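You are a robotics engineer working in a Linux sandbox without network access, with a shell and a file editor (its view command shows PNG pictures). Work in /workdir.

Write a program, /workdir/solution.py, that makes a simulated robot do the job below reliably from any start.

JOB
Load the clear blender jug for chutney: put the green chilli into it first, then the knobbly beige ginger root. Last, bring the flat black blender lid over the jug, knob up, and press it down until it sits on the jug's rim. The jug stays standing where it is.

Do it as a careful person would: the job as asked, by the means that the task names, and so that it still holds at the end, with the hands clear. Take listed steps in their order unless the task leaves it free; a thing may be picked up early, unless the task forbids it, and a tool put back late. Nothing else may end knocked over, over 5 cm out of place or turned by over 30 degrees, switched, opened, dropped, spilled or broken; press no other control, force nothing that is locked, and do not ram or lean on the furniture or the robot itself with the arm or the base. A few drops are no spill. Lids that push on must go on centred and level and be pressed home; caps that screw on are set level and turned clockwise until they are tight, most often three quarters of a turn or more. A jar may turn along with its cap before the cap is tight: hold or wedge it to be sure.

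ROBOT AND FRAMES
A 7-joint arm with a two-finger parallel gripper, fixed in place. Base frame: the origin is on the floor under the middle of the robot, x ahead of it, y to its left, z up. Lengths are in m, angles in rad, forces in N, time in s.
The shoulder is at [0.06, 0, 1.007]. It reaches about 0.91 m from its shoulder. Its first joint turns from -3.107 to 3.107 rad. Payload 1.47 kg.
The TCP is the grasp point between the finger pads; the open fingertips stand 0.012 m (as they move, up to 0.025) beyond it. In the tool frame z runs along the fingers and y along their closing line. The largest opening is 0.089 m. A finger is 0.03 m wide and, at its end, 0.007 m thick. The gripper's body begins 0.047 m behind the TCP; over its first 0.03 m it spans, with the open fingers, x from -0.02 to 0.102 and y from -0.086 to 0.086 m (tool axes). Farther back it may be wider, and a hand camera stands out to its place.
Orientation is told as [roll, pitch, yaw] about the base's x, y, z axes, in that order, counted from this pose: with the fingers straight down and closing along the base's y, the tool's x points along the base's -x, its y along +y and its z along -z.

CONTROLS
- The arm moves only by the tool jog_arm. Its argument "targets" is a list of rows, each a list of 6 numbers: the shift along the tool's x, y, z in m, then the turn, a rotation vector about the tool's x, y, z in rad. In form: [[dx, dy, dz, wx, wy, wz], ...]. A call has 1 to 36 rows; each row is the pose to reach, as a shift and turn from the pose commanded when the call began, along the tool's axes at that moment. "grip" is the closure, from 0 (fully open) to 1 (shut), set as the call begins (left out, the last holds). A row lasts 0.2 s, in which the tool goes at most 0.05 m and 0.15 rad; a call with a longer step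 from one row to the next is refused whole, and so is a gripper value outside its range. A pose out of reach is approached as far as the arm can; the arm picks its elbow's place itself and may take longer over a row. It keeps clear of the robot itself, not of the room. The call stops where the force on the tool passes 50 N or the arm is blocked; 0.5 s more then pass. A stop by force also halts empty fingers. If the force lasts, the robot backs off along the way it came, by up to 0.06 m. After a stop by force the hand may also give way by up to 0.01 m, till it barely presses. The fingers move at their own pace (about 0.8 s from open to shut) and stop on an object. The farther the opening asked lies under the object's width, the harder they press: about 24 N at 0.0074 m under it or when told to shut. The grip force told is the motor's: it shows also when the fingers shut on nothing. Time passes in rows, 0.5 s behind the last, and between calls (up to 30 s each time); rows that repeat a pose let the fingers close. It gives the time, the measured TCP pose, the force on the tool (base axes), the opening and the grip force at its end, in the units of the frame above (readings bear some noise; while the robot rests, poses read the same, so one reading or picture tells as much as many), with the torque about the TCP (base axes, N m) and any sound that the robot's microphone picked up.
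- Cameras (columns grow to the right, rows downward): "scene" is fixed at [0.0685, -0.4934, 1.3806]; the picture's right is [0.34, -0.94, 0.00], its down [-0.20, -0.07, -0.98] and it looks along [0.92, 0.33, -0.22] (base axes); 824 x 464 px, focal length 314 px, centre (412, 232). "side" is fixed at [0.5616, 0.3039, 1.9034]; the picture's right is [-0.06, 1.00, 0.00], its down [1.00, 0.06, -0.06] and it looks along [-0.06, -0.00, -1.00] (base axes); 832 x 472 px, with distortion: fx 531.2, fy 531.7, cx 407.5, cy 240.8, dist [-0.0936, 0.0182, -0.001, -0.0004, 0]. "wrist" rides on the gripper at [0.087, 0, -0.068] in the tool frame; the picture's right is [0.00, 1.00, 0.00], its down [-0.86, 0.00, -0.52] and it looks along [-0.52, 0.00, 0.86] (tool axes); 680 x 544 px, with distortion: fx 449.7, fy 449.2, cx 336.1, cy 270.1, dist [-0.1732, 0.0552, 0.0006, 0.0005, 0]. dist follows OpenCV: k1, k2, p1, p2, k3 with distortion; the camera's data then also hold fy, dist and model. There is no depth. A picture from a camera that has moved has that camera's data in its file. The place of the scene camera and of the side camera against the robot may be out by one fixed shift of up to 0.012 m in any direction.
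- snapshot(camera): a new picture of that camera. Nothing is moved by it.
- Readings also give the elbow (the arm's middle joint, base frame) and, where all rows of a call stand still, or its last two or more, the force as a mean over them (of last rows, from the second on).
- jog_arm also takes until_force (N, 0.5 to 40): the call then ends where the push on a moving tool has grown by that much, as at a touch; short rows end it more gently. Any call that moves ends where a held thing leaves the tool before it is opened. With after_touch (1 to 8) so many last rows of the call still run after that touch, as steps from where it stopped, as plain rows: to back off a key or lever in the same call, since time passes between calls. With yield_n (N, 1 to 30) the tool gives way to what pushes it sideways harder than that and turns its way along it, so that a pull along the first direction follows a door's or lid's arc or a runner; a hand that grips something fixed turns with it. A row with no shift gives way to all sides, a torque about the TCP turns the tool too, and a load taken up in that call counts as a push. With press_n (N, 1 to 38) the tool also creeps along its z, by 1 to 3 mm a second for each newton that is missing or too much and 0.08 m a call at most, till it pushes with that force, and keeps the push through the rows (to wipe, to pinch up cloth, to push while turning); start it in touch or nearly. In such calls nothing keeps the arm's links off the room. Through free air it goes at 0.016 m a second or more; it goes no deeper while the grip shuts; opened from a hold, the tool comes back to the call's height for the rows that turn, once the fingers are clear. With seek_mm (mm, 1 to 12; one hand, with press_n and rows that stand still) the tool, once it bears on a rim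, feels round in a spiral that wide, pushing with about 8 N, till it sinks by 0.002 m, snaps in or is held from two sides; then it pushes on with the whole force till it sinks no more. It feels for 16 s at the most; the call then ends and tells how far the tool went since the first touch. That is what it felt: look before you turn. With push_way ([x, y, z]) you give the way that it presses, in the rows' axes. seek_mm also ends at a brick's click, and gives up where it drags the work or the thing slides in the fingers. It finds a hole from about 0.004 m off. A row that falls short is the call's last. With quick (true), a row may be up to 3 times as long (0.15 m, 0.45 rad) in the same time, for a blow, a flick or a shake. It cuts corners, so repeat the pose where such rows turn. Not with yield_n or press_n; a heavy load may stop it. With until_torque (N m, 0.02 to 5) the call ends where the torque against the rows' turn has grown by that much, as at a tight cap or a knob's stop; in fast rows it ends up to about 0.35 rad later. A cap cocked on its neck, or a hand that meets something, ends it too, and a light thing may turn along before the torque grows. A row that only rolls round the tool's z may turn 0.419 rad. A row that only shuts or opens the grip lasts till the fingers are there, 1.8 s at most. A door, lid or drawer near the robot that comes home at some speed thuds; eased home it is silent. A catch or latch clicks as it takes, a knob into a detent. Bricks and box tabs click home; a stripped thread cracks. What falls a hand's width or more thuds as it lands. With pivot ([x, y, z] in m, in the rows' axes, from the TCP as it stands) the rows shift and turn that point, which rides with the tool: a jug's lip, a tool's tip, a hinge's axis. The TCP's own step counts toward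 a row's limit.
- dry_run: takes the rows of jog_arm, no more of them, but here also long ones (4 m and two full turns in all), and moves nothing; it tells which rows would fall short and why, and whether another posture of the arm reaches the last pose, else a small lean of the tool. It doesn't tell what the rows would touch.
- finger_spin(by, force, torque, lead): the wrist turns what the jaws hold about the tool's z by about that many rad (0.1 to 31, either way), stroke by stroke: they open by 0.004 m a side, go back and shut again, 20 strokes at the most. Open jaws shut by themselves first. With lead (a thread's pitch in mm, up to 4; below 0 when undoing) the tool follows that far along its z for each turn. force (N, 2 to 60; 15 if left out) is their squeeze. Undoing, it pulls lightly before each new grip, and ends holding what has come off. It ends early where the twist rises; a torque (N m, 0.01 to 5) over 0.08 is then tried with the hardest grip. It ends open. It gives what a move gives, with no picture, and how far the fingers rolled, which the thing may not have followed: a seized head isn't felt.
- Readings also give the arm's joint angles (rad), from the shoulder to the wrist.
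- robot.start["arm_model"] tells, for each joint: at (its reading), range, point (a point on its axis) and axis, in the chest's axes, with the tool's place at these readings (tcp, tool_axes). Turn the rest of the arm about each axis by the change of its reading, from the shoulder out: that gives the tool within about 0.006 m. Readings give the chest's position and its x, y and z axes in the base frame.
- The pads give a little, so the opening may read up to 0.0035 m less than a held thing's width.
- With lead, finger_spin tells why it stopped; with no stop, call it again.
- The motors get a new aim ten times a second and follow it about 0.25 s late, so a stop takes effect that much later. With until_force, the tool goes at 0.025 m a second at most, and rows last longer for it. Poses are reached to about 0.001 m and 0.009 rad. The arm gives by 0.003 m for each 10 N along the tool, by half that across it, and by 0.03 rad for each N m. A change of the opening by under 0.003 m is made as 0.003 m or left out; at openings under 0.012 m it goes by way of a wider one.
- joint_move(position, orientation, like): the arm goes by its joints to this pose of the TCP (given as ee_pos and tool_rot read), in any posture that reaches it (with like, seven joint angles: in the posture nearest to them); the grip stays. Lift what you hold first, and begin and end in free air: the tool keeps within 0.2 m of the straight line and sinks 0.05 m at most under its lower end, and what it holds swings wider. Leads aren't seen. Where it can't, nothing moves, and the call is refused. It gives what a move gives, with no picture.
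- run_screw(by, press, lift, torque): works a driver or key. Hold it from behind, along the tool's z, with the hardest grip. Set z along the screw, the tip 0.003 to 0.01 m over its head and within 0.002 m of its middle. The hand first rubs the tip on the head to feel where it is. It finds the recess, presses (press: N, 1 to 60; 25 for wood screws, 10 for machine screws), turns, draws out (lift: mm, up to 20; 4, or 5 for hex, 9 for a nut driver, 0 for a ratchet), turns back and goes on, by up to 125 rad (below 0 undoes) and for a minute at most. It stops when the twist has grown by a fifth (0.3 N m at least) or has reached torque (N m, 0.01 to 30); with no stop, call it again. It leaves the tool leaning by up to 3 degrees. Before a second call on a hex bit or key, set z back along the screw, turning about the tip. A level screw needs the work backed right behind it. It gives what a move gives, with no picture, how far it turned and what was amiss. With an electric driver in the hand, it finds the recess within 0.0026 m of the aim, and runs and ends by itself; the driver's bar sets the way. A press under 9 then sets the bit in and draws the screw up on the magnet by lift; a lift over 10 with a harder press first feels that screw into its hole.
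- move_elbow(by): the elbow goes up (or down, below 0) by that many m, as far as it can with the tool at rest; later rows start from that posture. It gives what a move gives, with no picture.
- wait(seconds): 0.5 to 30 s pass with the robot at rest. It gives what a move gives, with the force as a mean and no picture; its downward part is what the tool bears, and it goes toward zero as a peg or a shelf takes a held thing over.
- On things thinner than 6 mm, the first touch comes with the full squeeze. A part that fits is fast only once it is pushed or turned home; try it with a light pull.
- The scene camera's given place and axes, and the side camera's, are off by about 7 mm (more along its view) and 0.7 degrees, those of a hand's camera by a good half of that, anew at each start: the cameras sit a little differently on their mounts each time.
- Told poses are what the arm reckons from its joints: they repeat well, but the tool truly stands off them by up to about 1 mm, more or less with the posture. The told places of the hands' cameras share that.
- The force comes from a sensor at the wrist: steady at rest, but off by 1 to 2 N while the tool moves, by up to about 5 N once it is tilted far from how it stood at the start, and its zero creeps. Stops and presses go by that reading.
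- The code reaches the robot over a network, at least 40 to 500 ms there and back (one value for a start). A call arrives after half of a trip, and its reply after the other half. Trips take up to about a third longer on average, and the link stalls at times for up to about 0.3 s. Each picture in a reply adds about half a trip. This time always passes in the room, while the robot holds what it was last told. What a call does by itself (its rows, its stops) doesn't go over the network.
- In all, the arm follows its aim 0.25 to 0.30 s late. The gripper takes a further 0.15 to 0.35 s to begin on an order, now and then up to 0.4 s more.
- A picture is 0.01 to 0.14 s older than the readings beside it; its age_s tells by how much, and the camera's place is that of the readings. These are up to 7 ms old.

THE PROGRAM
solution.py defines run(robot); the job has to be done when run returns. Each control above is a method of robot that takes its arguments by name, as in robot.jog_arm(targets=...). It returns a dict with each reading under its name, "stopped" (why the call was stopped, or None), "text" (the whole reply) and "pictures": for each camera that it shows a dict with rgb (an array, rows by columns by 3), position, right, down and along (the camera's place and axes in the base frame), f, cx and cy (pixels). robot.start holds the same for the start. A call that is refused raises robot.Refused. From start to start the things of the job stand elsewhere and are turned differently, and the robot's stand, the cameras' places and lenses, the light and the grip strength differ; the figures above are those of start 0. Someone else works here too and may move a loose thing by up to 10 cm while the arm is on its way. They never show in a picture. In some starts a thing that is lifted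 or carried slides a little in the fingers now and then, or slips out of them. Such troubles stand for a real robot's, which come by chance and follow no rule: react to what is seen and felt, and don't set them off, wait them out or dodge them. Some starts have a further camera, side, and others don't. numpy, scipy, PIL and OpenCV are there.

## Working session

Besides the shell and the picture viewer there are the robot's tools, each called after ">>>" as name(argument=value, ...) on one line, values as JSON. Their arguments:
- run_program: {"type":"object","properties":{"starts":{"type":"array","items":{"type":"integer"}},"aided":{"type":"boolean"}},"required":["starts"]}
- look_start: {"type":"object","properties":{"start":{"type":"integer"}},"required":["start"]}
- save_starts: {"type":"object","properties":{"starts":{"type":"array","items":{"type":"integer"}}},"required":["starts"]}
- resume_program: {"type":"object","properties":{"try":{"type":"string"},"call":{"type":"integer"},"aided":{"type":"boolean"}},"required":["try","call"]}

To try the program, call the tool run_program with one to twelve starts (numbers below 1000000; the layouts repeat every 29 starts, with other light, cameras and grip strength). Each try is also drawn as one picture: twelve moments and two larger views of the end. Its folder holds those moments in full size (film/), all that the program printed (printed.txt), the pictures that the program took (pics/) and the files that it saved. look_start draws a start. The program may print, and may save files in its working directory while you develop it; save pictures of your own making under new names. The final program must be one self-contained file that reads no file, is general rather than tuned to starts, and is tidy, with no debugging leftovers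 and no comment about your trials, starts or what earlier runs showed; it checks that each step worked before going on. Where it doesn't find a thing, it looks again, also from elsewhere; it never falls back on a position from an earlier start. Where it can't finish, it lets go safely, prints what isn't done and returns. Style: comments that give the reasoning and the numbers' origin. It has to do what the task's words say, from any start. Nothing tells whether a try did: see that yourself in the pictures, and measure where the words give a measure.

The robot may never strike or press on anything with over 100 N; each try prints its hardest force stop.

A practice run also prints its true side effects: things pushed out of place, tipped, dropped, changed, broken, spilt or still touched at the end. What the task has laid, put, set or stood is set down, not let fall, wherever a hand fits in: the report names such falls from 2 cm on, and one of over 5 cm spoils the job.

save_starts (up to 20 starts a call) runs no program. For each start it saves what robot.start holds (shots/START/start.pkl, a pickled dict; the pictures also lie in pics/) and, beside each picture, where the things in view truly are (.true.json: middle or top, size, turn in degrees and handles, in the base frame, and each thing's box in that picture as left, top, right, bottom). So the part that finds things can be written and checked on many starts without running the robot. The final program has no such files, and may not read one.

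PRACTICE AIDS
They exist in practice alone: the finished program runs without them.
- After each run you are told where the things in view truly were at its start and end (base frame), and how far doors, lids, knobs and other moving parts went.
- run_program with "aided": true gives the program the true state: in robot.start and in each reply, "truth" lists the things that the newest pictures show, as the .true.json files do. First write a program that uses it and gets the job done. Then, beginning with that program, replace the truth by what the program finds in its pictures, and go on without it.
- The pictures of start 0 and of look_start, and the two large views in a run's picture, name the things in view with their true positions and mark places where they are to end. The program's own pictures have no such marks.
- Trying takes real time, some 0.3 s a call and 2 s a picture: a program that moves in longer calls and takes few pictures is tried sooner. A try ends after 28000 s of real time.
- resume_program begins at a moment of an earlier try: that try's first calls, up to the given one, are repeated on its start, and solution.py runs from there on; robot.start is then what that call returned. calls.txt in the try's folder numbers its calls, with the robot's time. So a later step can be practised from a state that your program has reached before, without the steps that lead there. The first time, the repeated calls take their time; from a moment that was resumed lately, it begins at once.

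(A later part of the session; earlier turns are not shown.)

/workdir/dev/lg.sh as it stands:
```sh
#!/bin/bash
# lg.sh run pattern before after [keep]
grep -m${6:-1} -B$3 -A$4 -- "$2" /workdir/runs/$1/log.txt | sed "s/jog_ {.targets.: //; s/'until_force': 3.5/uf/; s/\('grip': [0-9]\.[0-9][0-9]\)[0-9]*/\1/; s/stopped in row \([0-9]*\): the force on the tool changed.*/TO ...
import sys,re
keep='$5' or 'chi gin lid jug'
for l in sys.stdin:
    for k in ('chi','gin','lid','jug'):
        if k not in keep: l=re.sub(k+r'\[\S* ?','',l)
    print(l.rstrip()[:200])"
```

```bash
cd /workdir && sed -n 420,1010p solution.py
```

```text
def ring_search(views, rings, centre, half):
    """The foot of the upright thing with these rings on the centre's level, or None."""
    cell = 0.0015                               # about a pixel from the survey's height
    grid = plan_grid(centre, half + 0.075, cell)
    total, seen = np.zeros((2,) + grid.shape[:2], np.float32)
    for radius, height, weight in rings:
        size = int(radius / cell) + 2
        y, x = np.mgrid[-size:size + 1, -size:size + 1].astype(np.float32)
        square = x * x + y * y + 1e-6
        ring = np.exp(-0.5 * ((np.sqrt(square) - radius / cell) / 0.6) ** 2)
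        ring *= weight / sum(r[2] for r in rings) / ring.sum()
        sums = np.zeros((3,) + grid.shape[:2], np.float32)
        for view in views:
            plan, valid = view.plan(view.log, grid, centre[2] + height)
            sums += np.array([*edge_field(plan, 0.015, valid), valid], np.float32)
        parts = [cv2.filter2D(part, -1, ring * kernel, borderType=cv2.BORDER_CONSTANT)
                 for part, kernel in zip(sums, ((x * x - y * y) / square, 2 * x * y / square, 1))]
        total, seen = total + parts[0] + parts[1], seen + parts[2]
    score, found = total / (seen + 0.5), []
    for _ in range(3):
        row, column = np.unravel_index(score.argmax(), score.shape)
        foot, match, share = ring_refine(views, rings, np.r_[grid[row, column], centre[2]])
        if match > 0.42 and share > 0.35:
            found.append((match * share / (share + 0.5), foot))
        cv2.circle(score, (int(column), int(row)), 12, -1, -1)
    return max(found, key=lambda f: f[0])[1] if found else None


def handle_direction(views, foot):
    """The compass direction in which both flanks of the handle's tube show best."""
    angles = np.radians(np.arange(0, 360, 2.0))
    line = handle_line(foot, angles)
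    along = np.gradient(line, axis=1)
    total, seen = 0, 0
    for view, side in itertools.product(views, (-1, 1)):
        across = np.cross(along, line - view.at)
        flank = line + side * HANDLE_TUBE * across / np.linalg.norm(across, axis=-1, keepdims=True)
        pixels = view.project(flank)
        total = total + view.agreement(pixels, view.project(flank + along) - pixels).mean(1)
        seen = seen + view.sees(pixels).mean(1)
    return angles[np.argmax(total / (seen + 1))]


def find_lid(views, centre, half):
    """The foot of a lid that lies on the centre's level, or partly on a utensil, or None."""
    for rise in (0, 0.005, 0.01, 0.015):
        foot = ring_search(views, LID_RINGS, centre + rise * UP, half)
        if foot is not None:
            return foot
    return None


def fit_lid(views, foot, normal, shift, tilt):
    """The lid's foot, normal and match near a guess that may be off by so much shift and tilt.

    A random search that narrows in on the best matches, first in blurred pictures, where an edge
    draws from farther off.
    """
    random = np.random.default_rng(0)
    u = np.cross(normal, [0.6, 0.8, 0.0])
    u /= np.linalg.norm(u)
    sideways = np.array([u, np.cross(normal, u)])
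    # The lid is varied about the middle of its edge, so that shift and tilt hardly mix.
    edge = LID_RINGS[0][1]

    def lids(x):
        normals = normal + x[:, 3:] @ sideways
        normals /= np.linalg.norm(normals, axis=1, keepdims=True)
        return foot + edge * (normal - normals) + x[:, :3], normals

    spread = np.array([shift] * 3 + [tilt] * 2) / 2
    mean, cover = np.zeros(5), np.diag(spread ** 2)
    for blur in (4, 4, 4, 2, 2, 2, 0, 0, 0, 0, 0):
        x = random.multivariate_normal(mean, cover, 1500)
        total, seen = ring_match(views, LID_RINGS, *lids(x), blur)
        best = x[np.argsort(-total / (seen + 0.1))[:40]]
        mean, cover = best.mean(0), 2.5 * np.cov(best.T) + np.diag((spread / 200) ** 2)
    feet, normals = lids(mean[None])
    total, seen = ring_match(views, LID_RINGS, feet, normals)
    return feet[0], normals[0], total[0] / (seen[0] + 0.1)


def worktop_colour(views):
    """The colour of the dark grey that fills most of the pictures; it shows the colour cast."""
    pixels = np.vstack([v.rgb[::4, ::4][v.free[::4, ::4]] for v in views]).astype(np.float32)
    dark = pixels[pixels.mean(1) < np.percentile(pixels.mean(1), 60)]
    return np.median(dark, axis=0) + 1


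def food_mask(view, name, grey):
    """Pixels of the food's colour.  Without the cast, red : green : blue is about 0.5 : 1 : 0.37
    on the chilli and 1.2 : 1 : 0.64 on the ginger; the bounds lie halfway to grey and to wood."""
    red, green, blue = cv2.split(cv2.GaussianBlur(view.rgb, (0, 0), 0.8) / (grey / grey.mean()) + 2)
    if name == "chilli":
        return (green > 1.18 * red) & (green > 1.3 * blue) & (green > 22)
    return (red > 1.38 * blue) & (green > 1.22 * blue) & (red > 1.04 * green) & (red < 1.42 * green) & (red > 60)


def food_blobs(view, name, grey):
    """The outlines, in pixels, of the patches that have the food's colour."""
    mask, blobs = bridged(food_mask(view, name, grey) & view.free, GLOSS * view.K[0, 0] / EYE), []
    for outline in cv2.findContours(mask, cv2.RETR_EXTERNAL, cv2.CHAIN_APPROX_NONE)[0]:
        if cv2.contourArea(outline) < 150:
            continue
        inside = cv2.drawContours(np.zeros_like(mask), [outline], 0, 1, -1) > 0
        # The ginger is twice as bright as the worktop or more; oil has its hue but is dark.
        if name == "chilli" or np.median(view.rgb[inside, 0]) > 1.9 * grey[0]:
            blobs.append(outline[:, 0].astype(float))
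    return blobs


class Food:
    """A food's outline on the level of its middle, from its outline in a view."""

    def __init__(self, name, view, pixels, z):
        self.name, self.view, self.pixels = name, view, pixels
        self.outline = view.on_level(pixels, z)
        moments = cv2.moments((self.outline[:, :2] * 1000).astype(np.float32))
        self.area = max(moments["m00"], 1e-6) / 1e6
        self.middle = np.array([moments["m10"] / self.area / 1e9, moments["m01"] / self.area / 1e9, z])
        self.angle = 0.5 * np.arctan2(2 * moments["mu11"], moments["mu20"] - moments["mu02"])
        self.length = np.ptp(self.outline @ compass(self.angle))
        self.whole = all(view.sees(pixels + step).all() for step in itertools.product((-3, 3), repeat=2))

    def likeness(self):
        """1 at the food's own size, 0.6 at a quarter more or less area or a sixth in length."""
        own = FOODS[self.name]
        off = np.log(self.area / own["area"]) / 0.25, np.log(self.length / own["length"] + 1e-6) / 0.17
        return np.exp(-0.5 * np.square(off).sum())

    def core(self):
        """Points at least 2 mm inside the outline: they show the food's colour from any side."""
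        polygon = (self.outline[:, :2] * 1000).astype(np.float32)
        grid = plan_grid(self.middle, 0.07, 0.003).reshape(-1, 2)
        grid = grid[[cv2.pointPolygonTest(polygon, tuple(1000 * p), True) > 2 for p in grid]]
        return at_height(grid, self.middle[2])


def find_food(views, name, grey, top, near=None, least=0.1):
    """The food on the worktop that most views agree on, as the view from most nearly above shows
    it, or None.  Things of its colour at other heights don't line up between the views."""
    z = top + FOODS[name]["thick"] / 2
    found = [Food(name, view, pixels, z) for view in views for pixels in food_blobs(view, name, grey)]
    found = [f for f in found if f.likeness() > least / 5]
    if near is not None:                        # twice as far as someone may have moved it
        found = [f for f in found if np.linalg.norm(f.middle - near) < 0.2]
    groups = [[g for g in found if np.linalg.norm(g.middle - f.middle) < 0.025] for f in found]
    group = max(groups, key=lambda foods: sum(f.likeness() for f in foods), default=[])
    if sum(f.likeness() for f in group) < least:
        return None
    return max(group, key=lambda f: f.whole + 0.5 * f.likeness() - 3 * np.linalg.norm((f.view.at - f.middle)[:2]))


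def coverage(view, food, grey):
    """How much of the food's place, as far as the view sees it, still shows the food's colour."""
    points = food.core()
    pixels = view.project(points)
    pixels = pixels[view.sees(pixels)]
    if len(pixels) < 5:
        return 0.0
    scale = view.K[0, 0] / np.linalg.norm(points - view.at, axis=1).min()
    return view.read(bridged(food_mask(view, food.name, grey), GLOSS * scale) > 0, pixels).mean()


def low_clutter(food, grey, top):
    """Points of the utensils near the food: whatever is strongly coloured, or thin and bright."""
    view, grid, level = food.view, plan_grid(food.middle, 0.1, 0.002), top + UTENSIL / 2
    plan, valid = view.plan(view.rgb, grid, level)
    plan = plan / (grey / grey.mean()) + 4
    light = cv2.GaussianBlur(plan.mean(2), (0, 0), 0.8)
    coloured = plan.max(2) > 1.6 * plan.min(2)
    glinting = light > 1.9 * ndimage.grey_opening(light, size=9)
    own = view.plan(food_mask(view, food.name, grey).astype(np.float32), grid, level)[0] > 0.2
    patches, _ = ndimage.label((coloured | glinting) & valid & ~ndimage.binary_dilation(own, iterations=2))
    # A patch of under 1 cm^2 is a glint on the worktop or the chilli's pale stalk.
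    places = grid[(patches > 0) & (np.bincount(patches.ravel())[patches] > 25)]
    return np.vstack([at_height(places, top + z) for z in np.arange(UTENSIL, 0, -0.004)])


def grips_on(food, widely):
    """Ways to pinch the food, best first: (cost, middle, direction across the pads, width).

    A good pinch touches at two points that face each other, well inside the 0.03 m wide pads,
    on a line through the food's middle of mass.  Sought widely, its ends count too.
    """
    # A slim food is swung square to the pads, so only a stout one may be taken well askew.
    grips, stout = [], food.area / food.length > 0.025
    most_turn, most_slide = 1.5 if widely and stout else 0.5, 0.06 if widely else 0.036
    for turn, slide in itertools.product(np.arange(-most_turn, most_turn + 0.05, 0.1),
                                         np.arange(-most_slide, most_slide + 0.002, 0.004)):
        along, across = compass(food.angle + turn), compass(food.angle + turn + np.pi / 2)
        x, y = (food.outline - food.middle) @ along - slide, (food.outline - food.middle) @ across
        under, waist = abs(x) < 0.016, y[abs(x) < 0.003]
        if len(waist) < 4:
            continue
        x, y = x[under], y[under]
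        left, right = x[y > y.max() - 0.0012], x[y < y.min() + 0.0012]
        width = np.ptp(y)
        skew = max(left.min() - right.max(), right.min() - left.max(), 0) / width
        outermost = max(abs(left).min(), abs(right).min())
        if np.ptp(waist) > 0.007 and width < FULL_GAP - 0.012 and skew < 0.5:
            askew = abs(turn) * (0.5 if stout and width > 0.04 else 4)
            thin = max(0.014 - np.ptp(waist), 0) / 0.002
            # A cost of 1 is as bad as a grip 0.02 m off the middle of mass.
            cost = abs(slide) / 0.02 + 4 * skew + max(outermost - 0.007, 0) / 0.008 + askew + thin
            middle = food.middle + slide * along + across * (y.max() + y.min()) / 2
            grips.append((cost, middle, food.angle + turn, width))
    # Of grips within 7 mm and 0.2 rad of each other, the best stands for all.
    distinct = []
    for grip in sorted(grips, key=lambda grip: grip[0]):
        if all(np.linalg.norm(grip[1] - g[1]) > 0.007 or abs(grip[2] - g[2]) > 0.21 for g in distinct):
            distinct.append(grip)
    return distinct[:70 if widely else 16]


def lowered(poses, gap, width, ground):
    """Poses with the TCP at a grip's middle, shifted so that the fingertips skim the ground with the
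    pads on both sides of that middle; and how far each lets the fingertips reach past it."""
    tools, lean, height = axes_of(poses), abs(poses[:, 4]) + 1e-6, poses[:, 2] - ground - SKIM
    # A leaning pad stands on a corner.  The food goes in the middle of the pad's level cut at its
    # height, which runs from one long edge to the tip's edge or to the other long edge.
    behind = height * np.tan(lean)
    cut = (np.minimum(height / np.tan(lean), 0.03 / np.cos(lean) - behind) - behind) / 2
    side = np.where(poses[:, 4] > 0, -1.0, 1.0)
    in_pad = np.c_[side * (0.015 - cut * np.cos(lean) - height * np.sin(lean)), 0 * cut,
                   tip_reach(width) + cut * np.sin(lean) - height * np.cos(lean)]
    places = poses[:, :3] - np.einsum("nij,nj->ni", tools, in_pad)
    corners = np.array([(x, y * (g / 2 + 0.007), tip_reach(g)) for g in (gap, width)
                        for x in (-0.015, 0.015) for y in (-1, 1)])
    rise = ground + SKIM - places[:, 2] - (tools[:, 2] @ corners.T).min(1)
    places -= tools[:, :, 2] * (rise / -tools[:, 2, 2])[:, None]
    return np.c_[places, poses[:, 3:]], height - rise


# ==== The arm ====================================================================================

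class Arm:
    """Moves the hand through poses and keeps its last readings."""

    def __init__(self, robot):
        self.robot = robot
        model = robot.start["arm_model"]
        joints, tcp, along = np.array(model["point"]), np.array(model["tcp"]), np.array(model["axis"][6])
        chest = np.array(robot.start["chest axes"]).T
        self.shoulder = robot.start["chest position"] + chest @ joints[1]
        self.span = np.linalg.norm(joints[3] - joints[1]) + np.linalg.norm(joints[5] - joints[3])
        self.wrist_back = (tcp - joints[5]) @ along
        self.wrist_aside = np.linalg.norm(tcp - joints[5] - self.wrist_back * along)
        self.note(robot.start)
        self.asked = self.gap           # the opening last asked for

    def note(self, reply):
        roll, lean, yaw = reply["tool_rot"]
        self.pose = np.r_[reply["ee_pos"], roll, lean, self.heading_at(reply["ee_pos"], yaw - np.pi)]
        self.gap, self.reply = reply["finger_gap"], reply
        return reply

    def bearing(self, point):
        return direction(self.shoulder, point)

    def distance(self, points):
        return np.linalg.norm(np.asarray(points)[..., :2] - self.shoulder[:2], axis=-1)

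    def heading_at(self, point, heading):
        """The last joint is in the middle of its range when the camera faces away from the robot,
        so headings are counted within half a turn of that."""
        return self.bearing(point) + wrap(heading - self.bearing(point))

    def around(self, bearing, distance, z, lean, turn=0.0):
        x, y, _ = self.shoulder + distance * compass(bearing)
        return np.array([x, y, z, 0, lean, bearing + turn])

    def wrists(self, poses):
        """Where the wrist joint is when it lies as near to the shoulder as it can."""
        along = axes_of(poses)[..., 2]
        back = poses[..., :3] - self.wrist_back * along
        inward = self.shoulder - back
        inward = inward - along * (inward * along).sum(-1, keepdims=True)
        return back + self.wrist_aside * inward / np.linalg.norm(inward, axis=-1, keepdims=True)

    def spare_reach(self, poses):
< truncated lines 284-316 >
... count from a pose known to 0.009 rad."""
        for _ in range(2):
            if self.misses(pose, 0.0012):
                self.follow([pose])

    def feel(self, pose, step=0.003):
        """Creep to the pose; True if something was touched on the way.  The arm stops 0.25 s late,
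        so at 3 mm a row it presses 4 mm, or about 12 N, past a touch."""
        poses = steps([self.pose, pose], step, 0.03)
        for start in range(0, len(poses), 36):
            self.note(self.robot.jog_arm(targets=self.rows(poses[start:start + 36]), until_force=TOUCH))
            if self.reply["stopped"]:
                return True
        return False

    def nudge(self, shift):
        """Shift the commanded pose by a few mm, whatever the hand is leaning on."""
        self.note(self.robot.jog_arm(targets=self.rows(moved(self.pose, shift)[None])))

    def press_down(self, force):
        way = (axes_of(self.pose).T @ -UP).tolist()
        return self.note(self.robot.jog_arm(targets=[[0.0] * 6] * 8, press_n=force, push_way=way))

    def set_gap(self, gap):
        self.asked = float(np.clip(gap, 0, FULL_GAP))
        self.note(self.robot.jog_arm(targets=[[0.0] * 6], grip=1 - self.asked / FULL_GAP))

    def pinch(self, gap):
        """Close from this opening on until the pads press with 8 N.  The jaws' smallest step, 3 mm,
        adds 12 N at the most, so the squeeze stays under 20 N."""
        while gap > 0.002:
            self.set_gap(gap)
            if self.reply["grip_force"] > 8:
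                return
            gap -= 0.0031

    def rest(self):
        """Give fingers that have lost their load, and the load itself, a second to come to rest."""
        self.note(self.robot.wait(seconds=1.0))

    def holds(self):
        """Fingers that have lost their load go slack or shut, and no load is thinner than 6 mm."""
        return self.gap > 0.006 and self.reply["grip_force"] > 2

    def swing_to(self, pose):
        """Go to a pose by the joints, into the posture with the elbow up and the wrist unwound."""
        like = [float(self.bearing(pose)), -0.2, 0.0, 1.8, 0.0, 1.0, float(self.bearing(pose) - pose[5])]
        orientation = [float(pose[3]), float(pose[4]), float(wrap(pose[5] + np.pi))]
        try:
            self.note(self.robot.joint_move(position=pose[:3].tolist(), orientation=orientation, like=like))
        except self.robot.Refused:
            self.follow([pose])


# ==== The job ====================================================================================

class Job:
    def __init__(self, robot):
        self.robot, self.arm = robot, Arm(robot)
        self.mount = np.zeros(6)
        self.top = self.grey = None     # the worktop's height and colour
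        self.views = []                 # the survey's pictures
        self.jug = self.handle = None   # the jug's foot, and the direction of its handle
        self.jug_match = JUG_MATCH      # the match that bears out the jug's place in the next view
        self.edge = None                # the worktop's front edge
        self.tall = cKDTree(np.zeros((0, 3)))   # points of the tall things on the worktop
        self.places = {}                # where the loose things were last seen
        self.low_places = []            # all places where they lay, and hid the worktop in a picture
        self.load = None                # spheres of the held thing, in the tool frame
        self.load_name = None
        self.lid_in_hand = None         # the held lid's foot and normal, in the tool frame
        self.taken_at = None            # the pose and the opening with which it was taken

    # ---- Moving clear of things -----------------------------------------------------------------

    def spheres(self, poses, gap):
        """The hand, its load and the wrist joint at these poses: middles and radii."""
        poses = np.atleast_2d(poses)
        body = hand_spheres(gap) if self.load is None else np.vstack([hand_spheres(gap), self.load])
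        middles = poses[:, None, :3] + body[:, :3] @ axes_of(poses).transpose(0, 2, 1)
        return np.concatenate([middles, self.arm.wrists(poses)[:, None]], 1), np.r_[body[:, 3], 0.07]

    def from_jug(self, points, hollow=False):
        """How far points are from the jug and its handle.  A hollow jug may be reached into."""
        local = points - self.jug
        out = np.hypot(local[..., 0], local[..., 1]) - np.interp(local[..., 2], *JUG_WALL)
        out = abs(out + 0.002) - 0.002 if hollow else out
        clear = beside_and_over(out, local[..., 2] - JUG_HEIGHT)
        for point in handle_line(self.jug, self.handle, 14):
            clear = np.minimum(clear, np.linalg.norm(points - point, axis=-1) - HANDLE_TUBE - 0.002)
        return clear

    def room(self, poses, gap, hollow=False, lid=True):
        """Per pose, the clearance from the jug and the lid."""
        points, radii = self.spheres(poses, gap)
        if self.jug is None:
            return points[..., 2].min(1) - (self.top + JUG_HEIGHT)
        clear = self.from_jug(points, hollow)
        if lid and "lid" in self.places:
            local = points - self.places["lid"]
            out = np.hypot(local[..., 0], local[..., 1]) - LID_RADIUS
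            clear = np.minimum(clear, beside_and_over(out, local[..., 2] - LID_HEIGHT))
        return (clear - radii).min(1)

    def intrusion(self, poses, gap, obstacles, margin):
        """Per pose, how far the hand comes within the margin of a tree of obstacle points."""
        points, radii = self.spheres(poses, gap)
        depths = [margin + r - obstacles.query(points[:, radii == r], distance_upper_bound=margin + r)[0].min(1)
                  for r in np.unique(radii)]
        return np.maximum(np.max(depths, axis=0), 0)

    def map_round(self, place, view):
        """Map the worktop between a place and the jug, from the survey and a view from above it."""
        self.low_places += self.places.values()
        self.edge, tall = map_worktop([*self.views, view], self.top, (place + self.jug) / 2, self.arm.shoulder,
                                      self.low_places)
        self.tall = cKDTree(tall[self.from_jug(tall) > 0.03])     # the jug is known better

    def raised(self, pose, height):
        """The pose raised until all of the hand and its load is so high over the worktop."""
        points, radii = self.spheres(pose, self.arm.gap)
        return moved(pose, UP * max(self.top + height - (points[0, :, 2] - radii).min(), 0))

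    def lifted(self, pose):
        """The pose raised to pass over the jug, and drawn in as far as the arm's reach asks."""
        pose = self.raised(pose, JUG_HEIGHT + 0.04)
        while self.arm.spare_reach(pose) < 0.006 and self.arm.distance(pose) > 0.55:
            pose = moved(pose, -0.005 * compass(self.arm.bearing(pose)))
        return pose

    def clearances(self, way):
        """The least clearance along a way from the jug and the lid, and from other tall things; zero
        if it leaves the arm's reach.  Its ends may lie close to something: what counts there is only
        that it gets clear as it goes, by 1 mm in 10."""
        poses = np.vstack([way[0], steps(way, 0.012, 0.06)])
        if self.arm.spare_reach(poses[1:]).min() < min(0.003, self.arm.spare_reach(way[0]) - 0.001):
            return np.zeros(2)
        gap = self.arm.gap
        clear = np.array([self.room(poses, gap), 0.02 - self.intrusion(poses, gap, self.tall, 0.02)])
        gone = np.r_[0, np.linalg.norm(np.diff(poses[:, :3], axis=0), axis=1).cumsum()]
        enough = np.minimum(clear[:, :1] + 0.1 * gone, clear[:, -1:] + 0.1 * (gone[-1] - gone)) - 0.002
        return np.minimum(np.where(clear < enough, clear, np.inf).min(1), MARGINS)

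    def ways(self, start, goal):
        """Ways between two poses, simple ones first, then detours at random for cramped places."""
        back, ahead = backed(start, 0.08), backed(goal, 0.08)
        yield from ([goal], [self.lifted(start), goal], [self.lifted(goal), goal],
                    [self.lifted(start), self.lifted(goal), goal],
                    [back, self.lifted(back), goal], [self.lifted(start), self.lifted(ahead), ahead, goal],
                    [back, self.lifted(back), self.lifted(ahead), ahead, goal])
        random = np.random.default_rng(0)

        def detour(pose):
            """From a low pose a little aside, then up, leaning so that the arm reaches there."""
            if pose[2] > self.top + JUG_HEIGHT:
                return []
            aside = pose + random.uniform([-0.06, -0.06, 0, 0, 0, -0.3], [0.06, 0.06, 0.1, 0, 0.3, 0.3])
            lean, heading = random.uniform([-0.2, 0], [0.9, 1])
            return [aside, self.lifted(np.r_[aside[:3], 0, lean, start[5] + heading * (goal[5] - start[5])])]

        for _ in range(60):
            yield [*detour(start), *detour(goal)[::-1], goal]

    def route(self, start, goal):
        """The simplest way that keeps the margins; failing that the best one, or None if that comes
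        within 5 mm of the jug."""
        rated = []
        for way in self.ways(start, goal):
            clear = self.clearances([start, *way])
            if (clear >= MARGINS).all():
                return way
            if clear[0] > 0.005:
                rated.append((clear.sum(), way))
        return max(rated, key=lambda option: option[0])[1] if rated else None

    def hazard(self, way):
        """A measure of the harm if the load fell on this way: over the worktop's edge, where the
        arm can't reach it, or onto the lid.  Things bounce by about a quarter of their fall."""
        poses = steps(way, *ROW)
        margin = inset(self.edge, poses)
        if "lid" in self.places:
            margin = np.minimum(margin, np.linalg.norm(poses[:, :2] - self.places["lid"][:2], axis=1) - 0.03)
        bounce = 0.01 + 0.22 * (poses[:, 2] - self.top)
        # The first term makes every row high up count a little, wherever it is.
        return (6 * bounce ** 2 + np.exp(-0.5 * (np.maximum(margin, 0) / bounce) ** 2)).sum()

    def low_route(self, goal):
        """A way for the load that stays just over the utensils till it is beside the jug, and rises
        where a fall would do the least harm.  None if no such way beats rising on the spot."""
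        arm = self.arm
        start = self.raised(arm.pose, UTENSIL + 0.022)
        rise = UP * (self.raised(start, JUG_HEIGHT + 0.04)[2] - start[2])
        begin, ways = (np.linalg.norm(start[:2] - self.jug[:2]), direction(self.jug, start), start[5]), []
        for out, swing, heading in itertools.product((0.13, 0.16, 0.19, 0.22), np.linspace(-1.6, 1.6, 17),
                                                     (start[5], goal[5])):
            # The low part curves round the jug.
            low = [np.r_[(self.jug + r * compass(a))[:2], start[2:5], h]
                   for r, a, h in np.linspace(begin, (out, begin[1] + swing, heading), 4)]
            ways.append([arm.pose, *low, moved(low[-1], rise)])
        hazards = np.array([self.hazard([*way, goal]) for way in ways])
        for k in np.argsort(hazards)[:(hazards < self.hazard([arm.pose, moved(start, rise), goal])).sum()]:
            rest = (self.clearances(ways[k]) >= MARGINS).all() and self.route(ways[k][-1], goal)
            if rest and arm.can_follow(ways[k][1:] + rest):
                return ways[k][1:] + rest
        return None

    def go(self, goal):
        """Move to a pose clear of things, and make sure that a load has come along."""
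        arm = self.arm
        carrying_up = self.load is not None and arm.pose[2] < self.top + JUG_HEIGHT < goal[2]
        way = (carrying_up and self.low_route(goal)) or self.route(arm.pose, goal)
        if way is None:
            raise Setback("there is no clear way for the hand")
        arm.follow(way)
        self.check_hold()

    def check_hold(self):
        if self.load is None:
            return
        if self.arm.reply["grip_force"] < 5:        # a tapered thing has slid toward its thin end
            self.arm.pinch(self.arm.asked - 0.0031)
        if not self.arm.holds():
            raise Setback("the %s slipped out of the fingers" % self.load_name)

    # ---- Looking --------------------------------------------------------------------------------

    def snap(self, hide_load=True):
        arm = self.arm
        view = View(self.robot.snapshot(camera="wrist")["pictures"]["wrist"], arm.pose, arm.gap, self.mount)
        if self.load is not None and hide_load:
            skin = np.vstack([self.load[:, :3] + way * self.load[:, 3:] for way in (*np.eye(3), *-np.eye(3))])
            view.hide(arm.pose[:3] + skin @ axes_of(arm.pose).T)
        return view

    def clear_sight(self):
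        """Open empty fingers out of the picture's middle.  They need free air for that."""
        if self.load is None and self.arm.asked < FULL_GAP:
            self.arm.set_gap(FULL_GAP)

    def look_at(self, point, back=0.0, aside=0.0, height=EYE):
        """A view of a point from so high over the worktop, and as nearly so far toward the robot
        and to the left as the arm reaches.  The point is put a little above the picture's middle,
        where the fingers don't cover it."""
        bearing = self.arm.bearing(point)
        ahead, left = compass(bearing), compass(bearing + np.pi / 2)
        for short in back + np.array(sorted(np.arange(-0.2, 0.4, 0.02), key=abs)):
            eye = np.r_[point[:2], self.top + height] - short * ahead + aside * left
            pose = np.r_[eye, 0, CAMERA_TILT + np.arctan2(short, eye[2] - point[2]) - 0.06, bearing]
            pose = moved(pose, -axes_of(pose) @ CAMERA)
            if self.arm.spare_reach(pose) > 0.015:
                break
        self.go(pose)
        self.clear_sight()
        # Move by move the elbow drifts sideways, till the first joint meets its limit.
        if self.load is None and abs(self.arm.reply["joint angles"][2]) > 0.4:
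            self.arm.swing_to(pose)
        return self.snap()

    def look_round(self, point):
        """Views of a point from above and from two sides, for what one view leaves open."""
        return [self.look_at(point, back, aside, 0.46) for back, aside in ((0, 0), (0.08, 0.1), (0.08, -0.1))]

    def sweep(self, bearings, lean=0.62):
        """Pictures along an arc at the height at which the hand starts; from there each takes in
        0.8 by 0.6 m of a worktop, the outer half of the arm's reach."""
        views = []
        for bearing in bearings:
            self.arm.swing_to(self.arm.around(bearing, 0.48, self.arm.shoulder[2] + 0.22, lean))
            views.append(self.snap())
        return views

    def survey(self, shift):
        """Calibrate the camera and find the jug, the lid and the foods; shift turns all bearings."""
        arm, low = self.arm, self.arm.shoulder[2] + 0.135
        arm.set_gap(FULL_GAP)
        # The worktop runs along the robot's front and left side.
```

```bash
cd /workdir && dev/lg.sh 038_start86 "didn't come down" 8 30 chi 200 | cut -c1-220 | head -120; ls runs/038_start86/pics | head -60
```

```text
19 join  43.8 [0.7184,0.1531,1.0986] [0.002,0.485,-2.916] F[0.0,0.2,0.2] gap 0.0887 q[0.2,0.3,0.0,1.4,-0.0,0.9,0.0]
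20 snap   chi[0.762,0.163,0.81]/145.0/0
21 dry_ {'targets': 7} every row is in reach
22 1,'grip': 0.68} 48.4 [0.7185,0.153,1.0985] [0.0,0.485,-2.916] F[0.2,0.1,0.1] gap 0.0279 q[0.2,0.3,-0.0,1.4,-0.0,0.9,0.0]
23 14} 51.8 [0.7391,0.1604,0.8778] [-0.201,0.002,2.512] F[0.2,0.0,0.2] gap 0.0279 q[0.2,0.8,-0.1,1.2,0.2,1.0,0.7]
24 snap   chi[0.762,0.163,0.81]/145.0/0
25 17,uf} 56.1 [0.7449,0.1677,0.8334] [-0.201,0.002,2.513] F[0.2,-0.1,0.1] gap 0.0279 q[0.2,0.9,-0.1,1.2,0.2,0.9,0.7] TOUCH r17
26 3} 57.3 [0.7394,0.1608,0.8784] [-0.197,0.0,2.512] F[0.2,0.0,0.3] gap 0.0279 q[0.2,0.8,-0.1,1.2,0.2,1.0,0.7]
>>> the fingers didn't come down on both sides of the chilli
27 wait {'seconds': 1.0} 58.9 [0.7394,0.1609,0.878] [-0.197,-0.002,2.513] F[0.1,-0.2,-0.1] gap 0.0279 q[0.2,0.8,-0.1,1.2,0.2,1.0,0.7]
28 14} 62.5 [0.7177,0.1522,1.0986] [-0.004,0.483,-2.916] F[0.0,-0.1,-0.2] gap 0.0279 q[0.2,0.3,0.0,1.4,-0.0,0.9,0.0]
29 1,'grip': 0.0} 64.3 [0.7178,0.1523,1.0983] [-0.004,0.482,-2.916] F[0.2,0.0,-0.1] gap 0.0887 q[0.2,0.3,0.0,1.4,-0.0,0.9,0.0]
30 snap   chi[0.762,0.163,0.81]/145.0/0
31 dry_ {'targets': 7} every row is in reach
32 1,'grip': 0.68} 69.5 [0.7178,0.1523,1.0983] [-0.004,0.482,-2.916] F[0.0,0.0,0.1] gap 0.0279 q[0.2,0.3,0.0,1.4,-0.0,0.9,0.0]
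33 14} 72.9 [0.7394,0.1598,0.8779] [-0.203,0.0,2.512] F[0.4,-0.1,0.3] gap 0.0279 q[0.2,0.8,-0.0,1.2,0.2,1.0,0.7]
34 snap   chi[0.762,0.163,0.81]/145.0/0
35 17,uf} 77.2 [0.746,0.1678,0.8336] [-0.196,0.002,2.512] F[0.1,-0.1,0.2] gap 0.0279 q[0.2,0.9,-0.0,1.2,0.2,0.9,0.7] TOUCH r17
36 3} 78.4 [0.7391,0.1601,0.8783] [-0.201,-0.002,2.513] F[0.3,-0.2,-0.1] gap 0.0279 q[0.2,0.8,-0.0,1.2,0.2,1.0,0.7]
>>> the fingers didn't come down on both sides of the chilli
37 wait {'seconds': 1.0} 79.9 [0.7392,0.1601,0.8781] [-0.201,-0.002,2.513] F[0.2,-0.1,-0.2] gap 0.0279 q[0.2,0.8,-0.0,1.2,0.2,1.0,0.7]
38 14} 83.6 [0.7172,0.1521,1.0982] [-0.003,0.484,-2.917] F[0.0,0.2,0.0] gap 0.0279 q[0.2,0.3,0.0,1.4,-0.0,0.9,0.0]
39 1,'grip': 0.0} 85.2 [0.7173,0.1522,1.0983] [-0.003,0.484,-2.917] F[0.0,0.3,0.0] gap 0.0887 q[0.2,0.3,0.0,1.4,-0.0,0.9,0.0]
40 snap   chi[0.762,0.163,0.81]/145.0/0
41 dry_ {'targets': 5} every row is in reach
42 1,'grip': 0.71} 90.2 [0.7173,0.1522,1.0983] [-0.003,0.484,-2.917] F[0.1,0.3,0.0] gap 0.0248 q[0.2,0.3,0.0,1.4,-0.0,0.9,0.0]
43 11} 93.0 [0.7559,0.1563,0.8776] [-0.098,0.306,2.516] F[0.0,0.1,-0.1] gap 0.0248 q[0.4,0.7,-0.2,1.3,-0.1,0.8,0.9]
44 snap   chi[0.762,0.163,0.81]/145.0/0
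45 1,'grip': 0.87} 94.5 [0.7558,0.1565,0.878] [-0.098,0.306,2.518] F[0.2,0.1,0.0] gap 0.0109 q[0.4,0.7,-0.2,1.3,-0.1,0.8,0.9]
46 12,uf} 97.6 [0.771,0.1519,0.8479] [-0.096,0.297,2.51] F[0.0,0.0,0.0] gap 0.0109 q[0.4,0.8,-0.2,1.2,-0.1,0.8,0.9]
47 1,'grip': 0.32} 99.2 [0.7711,0.1518,0.848] [-0.098,0.297,2.51] F[0.2,0.1,0.2] gap 0.0605 q[0.4,0.8,-0.2,1.2,-0.1,0.8,0.9]
48 1,'grip': 0.71} 100.6 [0.7711,0.1517,0.848] [-0.098,0.297,2.51] F[-0.1,0.1,0.1] gap 0.0251 q[0.4,0.8,-0.2,1.2,-0.1,0.8,0.9]
49 6,uf} 101.8 [0.7716,0.1519,0.8466] [-0.101,0.298,2.508] F[0.2,0.3,1.1] gap 0.0251 q[0.4,0.8,-0.2,1.3,-0.1,0.8,0.9] TOUCH r4
50 2} 103.0 [0.755,0.1563,0.878] [-0.099,0.298,2.508] F[-0.1,0.3,-0.2] gap 0.0251 q[0.4,0.7,-0.2,1.3,-0.1,0.8,0.9]
>>> the fingers didn't come down on both sides of the chilli
51 wait {'seconds': 1.0} 104.6 [0.7552,0.1564,0.8777] [-0.099,0.298,2.508] F[0.0,0.2,-0.1] gap 0.0251 q[0.4,0.7,-0.2,1.3,-0.1,0.8,0.9]
52 11} 107.6 [0.7166,0.1523,1.0985] [0.002,0.487,-2.906] F[0.0,-0.1,0.1] gap 0.0251 q[0.2,0.3,0.0,1.4,-0.0,0.9,0.0]
53 1,'grip': 0.0} 109.2 [0.7167,0.1523,1.0982] [0.002,0.485,-2.908] F[0.2,0.0,0.1] gap 0.0883 q[0.2,0.3,0.0,1.4,-0.0,0.9,0.0]
54 snap   chi[0.762,0.163,0.81]/145.0/0
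55 dry_ {'targets': 8} every row is in reach
56 1,'grip': 0.69} 115.1 [0.7167,0.1523,1.0982] [0.002,0.485,-2.906] F[0.0,0.1,-0.1] gap 0.0276 q[0.2,0.3,0.0,1.4,-0.0,0.9,0.0]
57 16} 119.2 [0.7349,0.164,0.8794] [-0.203,-0.298,2.51] F[0.3,-0.6,0.3] gap 0.0276 q[0.1,1.1,0.0,0.7,0.3,1.5,0.7]
58 snap   chi[0.762,0.163,0.81]/145.0/0
59 17,uf} 123.3 [0.7284,0.1803,0.8321] [-0.203,-0.298,2.51] F[0.2,-0.6,0.1] gap 0.0276 q[0.1,1.0,0.1,0.9,0.3,1.3,0.7]
60 snap   chi[0.762,0.163,0.81]/145.0/0
61 1,'grip': 0.81} 124.7 [0.7283,0.1801,0.8317] [-0.202,-0.298,2.519] F[0.1,-0.5,0.1] gap 0.0164 q[0.1,1.0,0.1,0.9,0.3,1.3,0.7]
62 1,'grip': 0.85} 126.1 [0.7283,0.1801,0.8317] [-0.202,-0.298,2.519] F[0.2,-0.6,0.1] gap 0.0155 q[0.1,1.0,0.1,0.9,0.3,1.3,0.7]
63 1,'grip': 0.88} 127.1 [0.7283,0.1801,0.8317] [-0.202,-0.298,2.519] F[0.2,-0.7,0.0] gap 0.0155 q[0.1,1.0,0.1,0.9,0.3,1.3,0.7]
64 3} 128.5 [0.7345,0.1637,0.879] [-0.195,-0.304,2.507] F[0.4,-0.7,-0.3] gap 0.0155 q[0.1,1.1,0.1,0.7,0.3,1.5,0.8]
65 dry_ {'targets': 12} every row is in reach
66 25} 135.0 [0.5338,0.2634,1.0536] [-0.002,0.603,-2.632] F[0.0,0.0,0.2] gap 0.0155 q[0.4,-0.2,0.1,2.2,0.1,0.5,-0.0]
67 snap   chi[0.57,0.284,1.069]/-147.0/51
68 8,uf} 137.5 [0.5338,0.2629,1.023] [-0.002,0.602,-2.625] F[0.2,-0.2,0.2] gap 0.0155 q[0.4,-0.1,0.1,2.3,0.1,0.4,-0.1]
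69 1,'grip': 0.64} 138.7 [0.5338,0.263,1.0229] [-0.002,0.602,-2.625] F[0.3,0.2,0.1] gap 0.0316 q[0.4,-0.1,0.1,2.3,0.1,0.4,-0.1]  thud
70 2} 139.7 [0.5333,0.2638,1.0541] [0.007,0.606,-2.629] F[0.0,-0.4,0.2] gap 0.0316 q[0.4,-0.2,0.2,2.2,0.0,0.5,-0.0]
71 1,'grip': 0.0} 141.3 [0.5333,0.2638,1.054] [0.007,0.604,-2.627] F[0.2,-0.4,0.2] gap 0.0887 q[0.4,-0.2,0.2,2.2,0.0,0.5,-0.0]
72 4} 142.8 [0.5342,0.2661,1.1379] [-0.002,0.483,-2.632] F[0.0,0.0,0.0] gap 0.0887 q[0.3,-0.1,0.2,1.9,0.0,0.9,-0.0]
73 snap   chi[0.584,0.29,0.851]/-150.0/142
>>> the chilli is in the jug
74 8} 145.5 [0.3416,0.4294,1.098] [-0.003,0.482,-2.15] F[0.2,-0.3,0.3] gap 0.0887 q[0.6,-0.3,0.4,2.1,0.2,0.8,-0.1]
75 snap   chi[0.584,0.29,0.851]/-150.0/142
76 dry_ {'targets': 7} every row is in reach
77 1,'grip': 0.01} 150.2 [0.3417,0.4293,1.0987] [-0.003,0.483,-2.152] F[0.2,-0.4,0.2] gap 0.0887 q[0.6,-0.3,0.4,2.1,0.2,0.8,-0.1]
78 15} 153.9 [0.3665,0.4665,0.8694] [0.0,-0.002,-1.0] F[-0.1,-0.1,0.0] gap 0.0887 q[0.7,0.4,0.3,1.8,-0.2,0.9,-1.0]
79 snap   chi[0.584,0.29,0.851]/-150.0/142
000_scene.json
000_scene.png
000_side.json
000_side.png
000_wrist.json
000_wrist.png
003_wrist.json
003_wrist.png
006_wrist.json
006_wrist.png
008_wrist.json
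008_wrist.png
010_wrist.json
010_wrist.png
013_wrist.json
013_wrist.png
015_wrist.json
015_wrist.png
018_wrist.json
018_wrist.png
021_wrist.json
021_wrist.png
025_wrist.json
025_wrist.png
030_wrist.json
030_wrist.png
038_wrist.json
038_wrist.png
044_wrist.json
044_wrist.png
052_wrist.json
052_wrist.png
057_wrist.json
057_wrist.png
070_wrist.json
070_wrist.png
075_wrist.json
075_wrist.png
078_wrist.json
078_wrist.png
086_wrist.json
086_wrist.png
093_wrist.json
093_wrist.png
095_wrist.json
095_wrist.png
100_wrist.json
100_wrist.png
104_wrist.json
104_wrist.png
106_wrist.json
106_wrist.png
112_wrist.json
112_wrist.png
115_wrist.json
115_wrist.png
124_wrist.json
124_wrist.png
132_wrist.json
132_wrist.png
```

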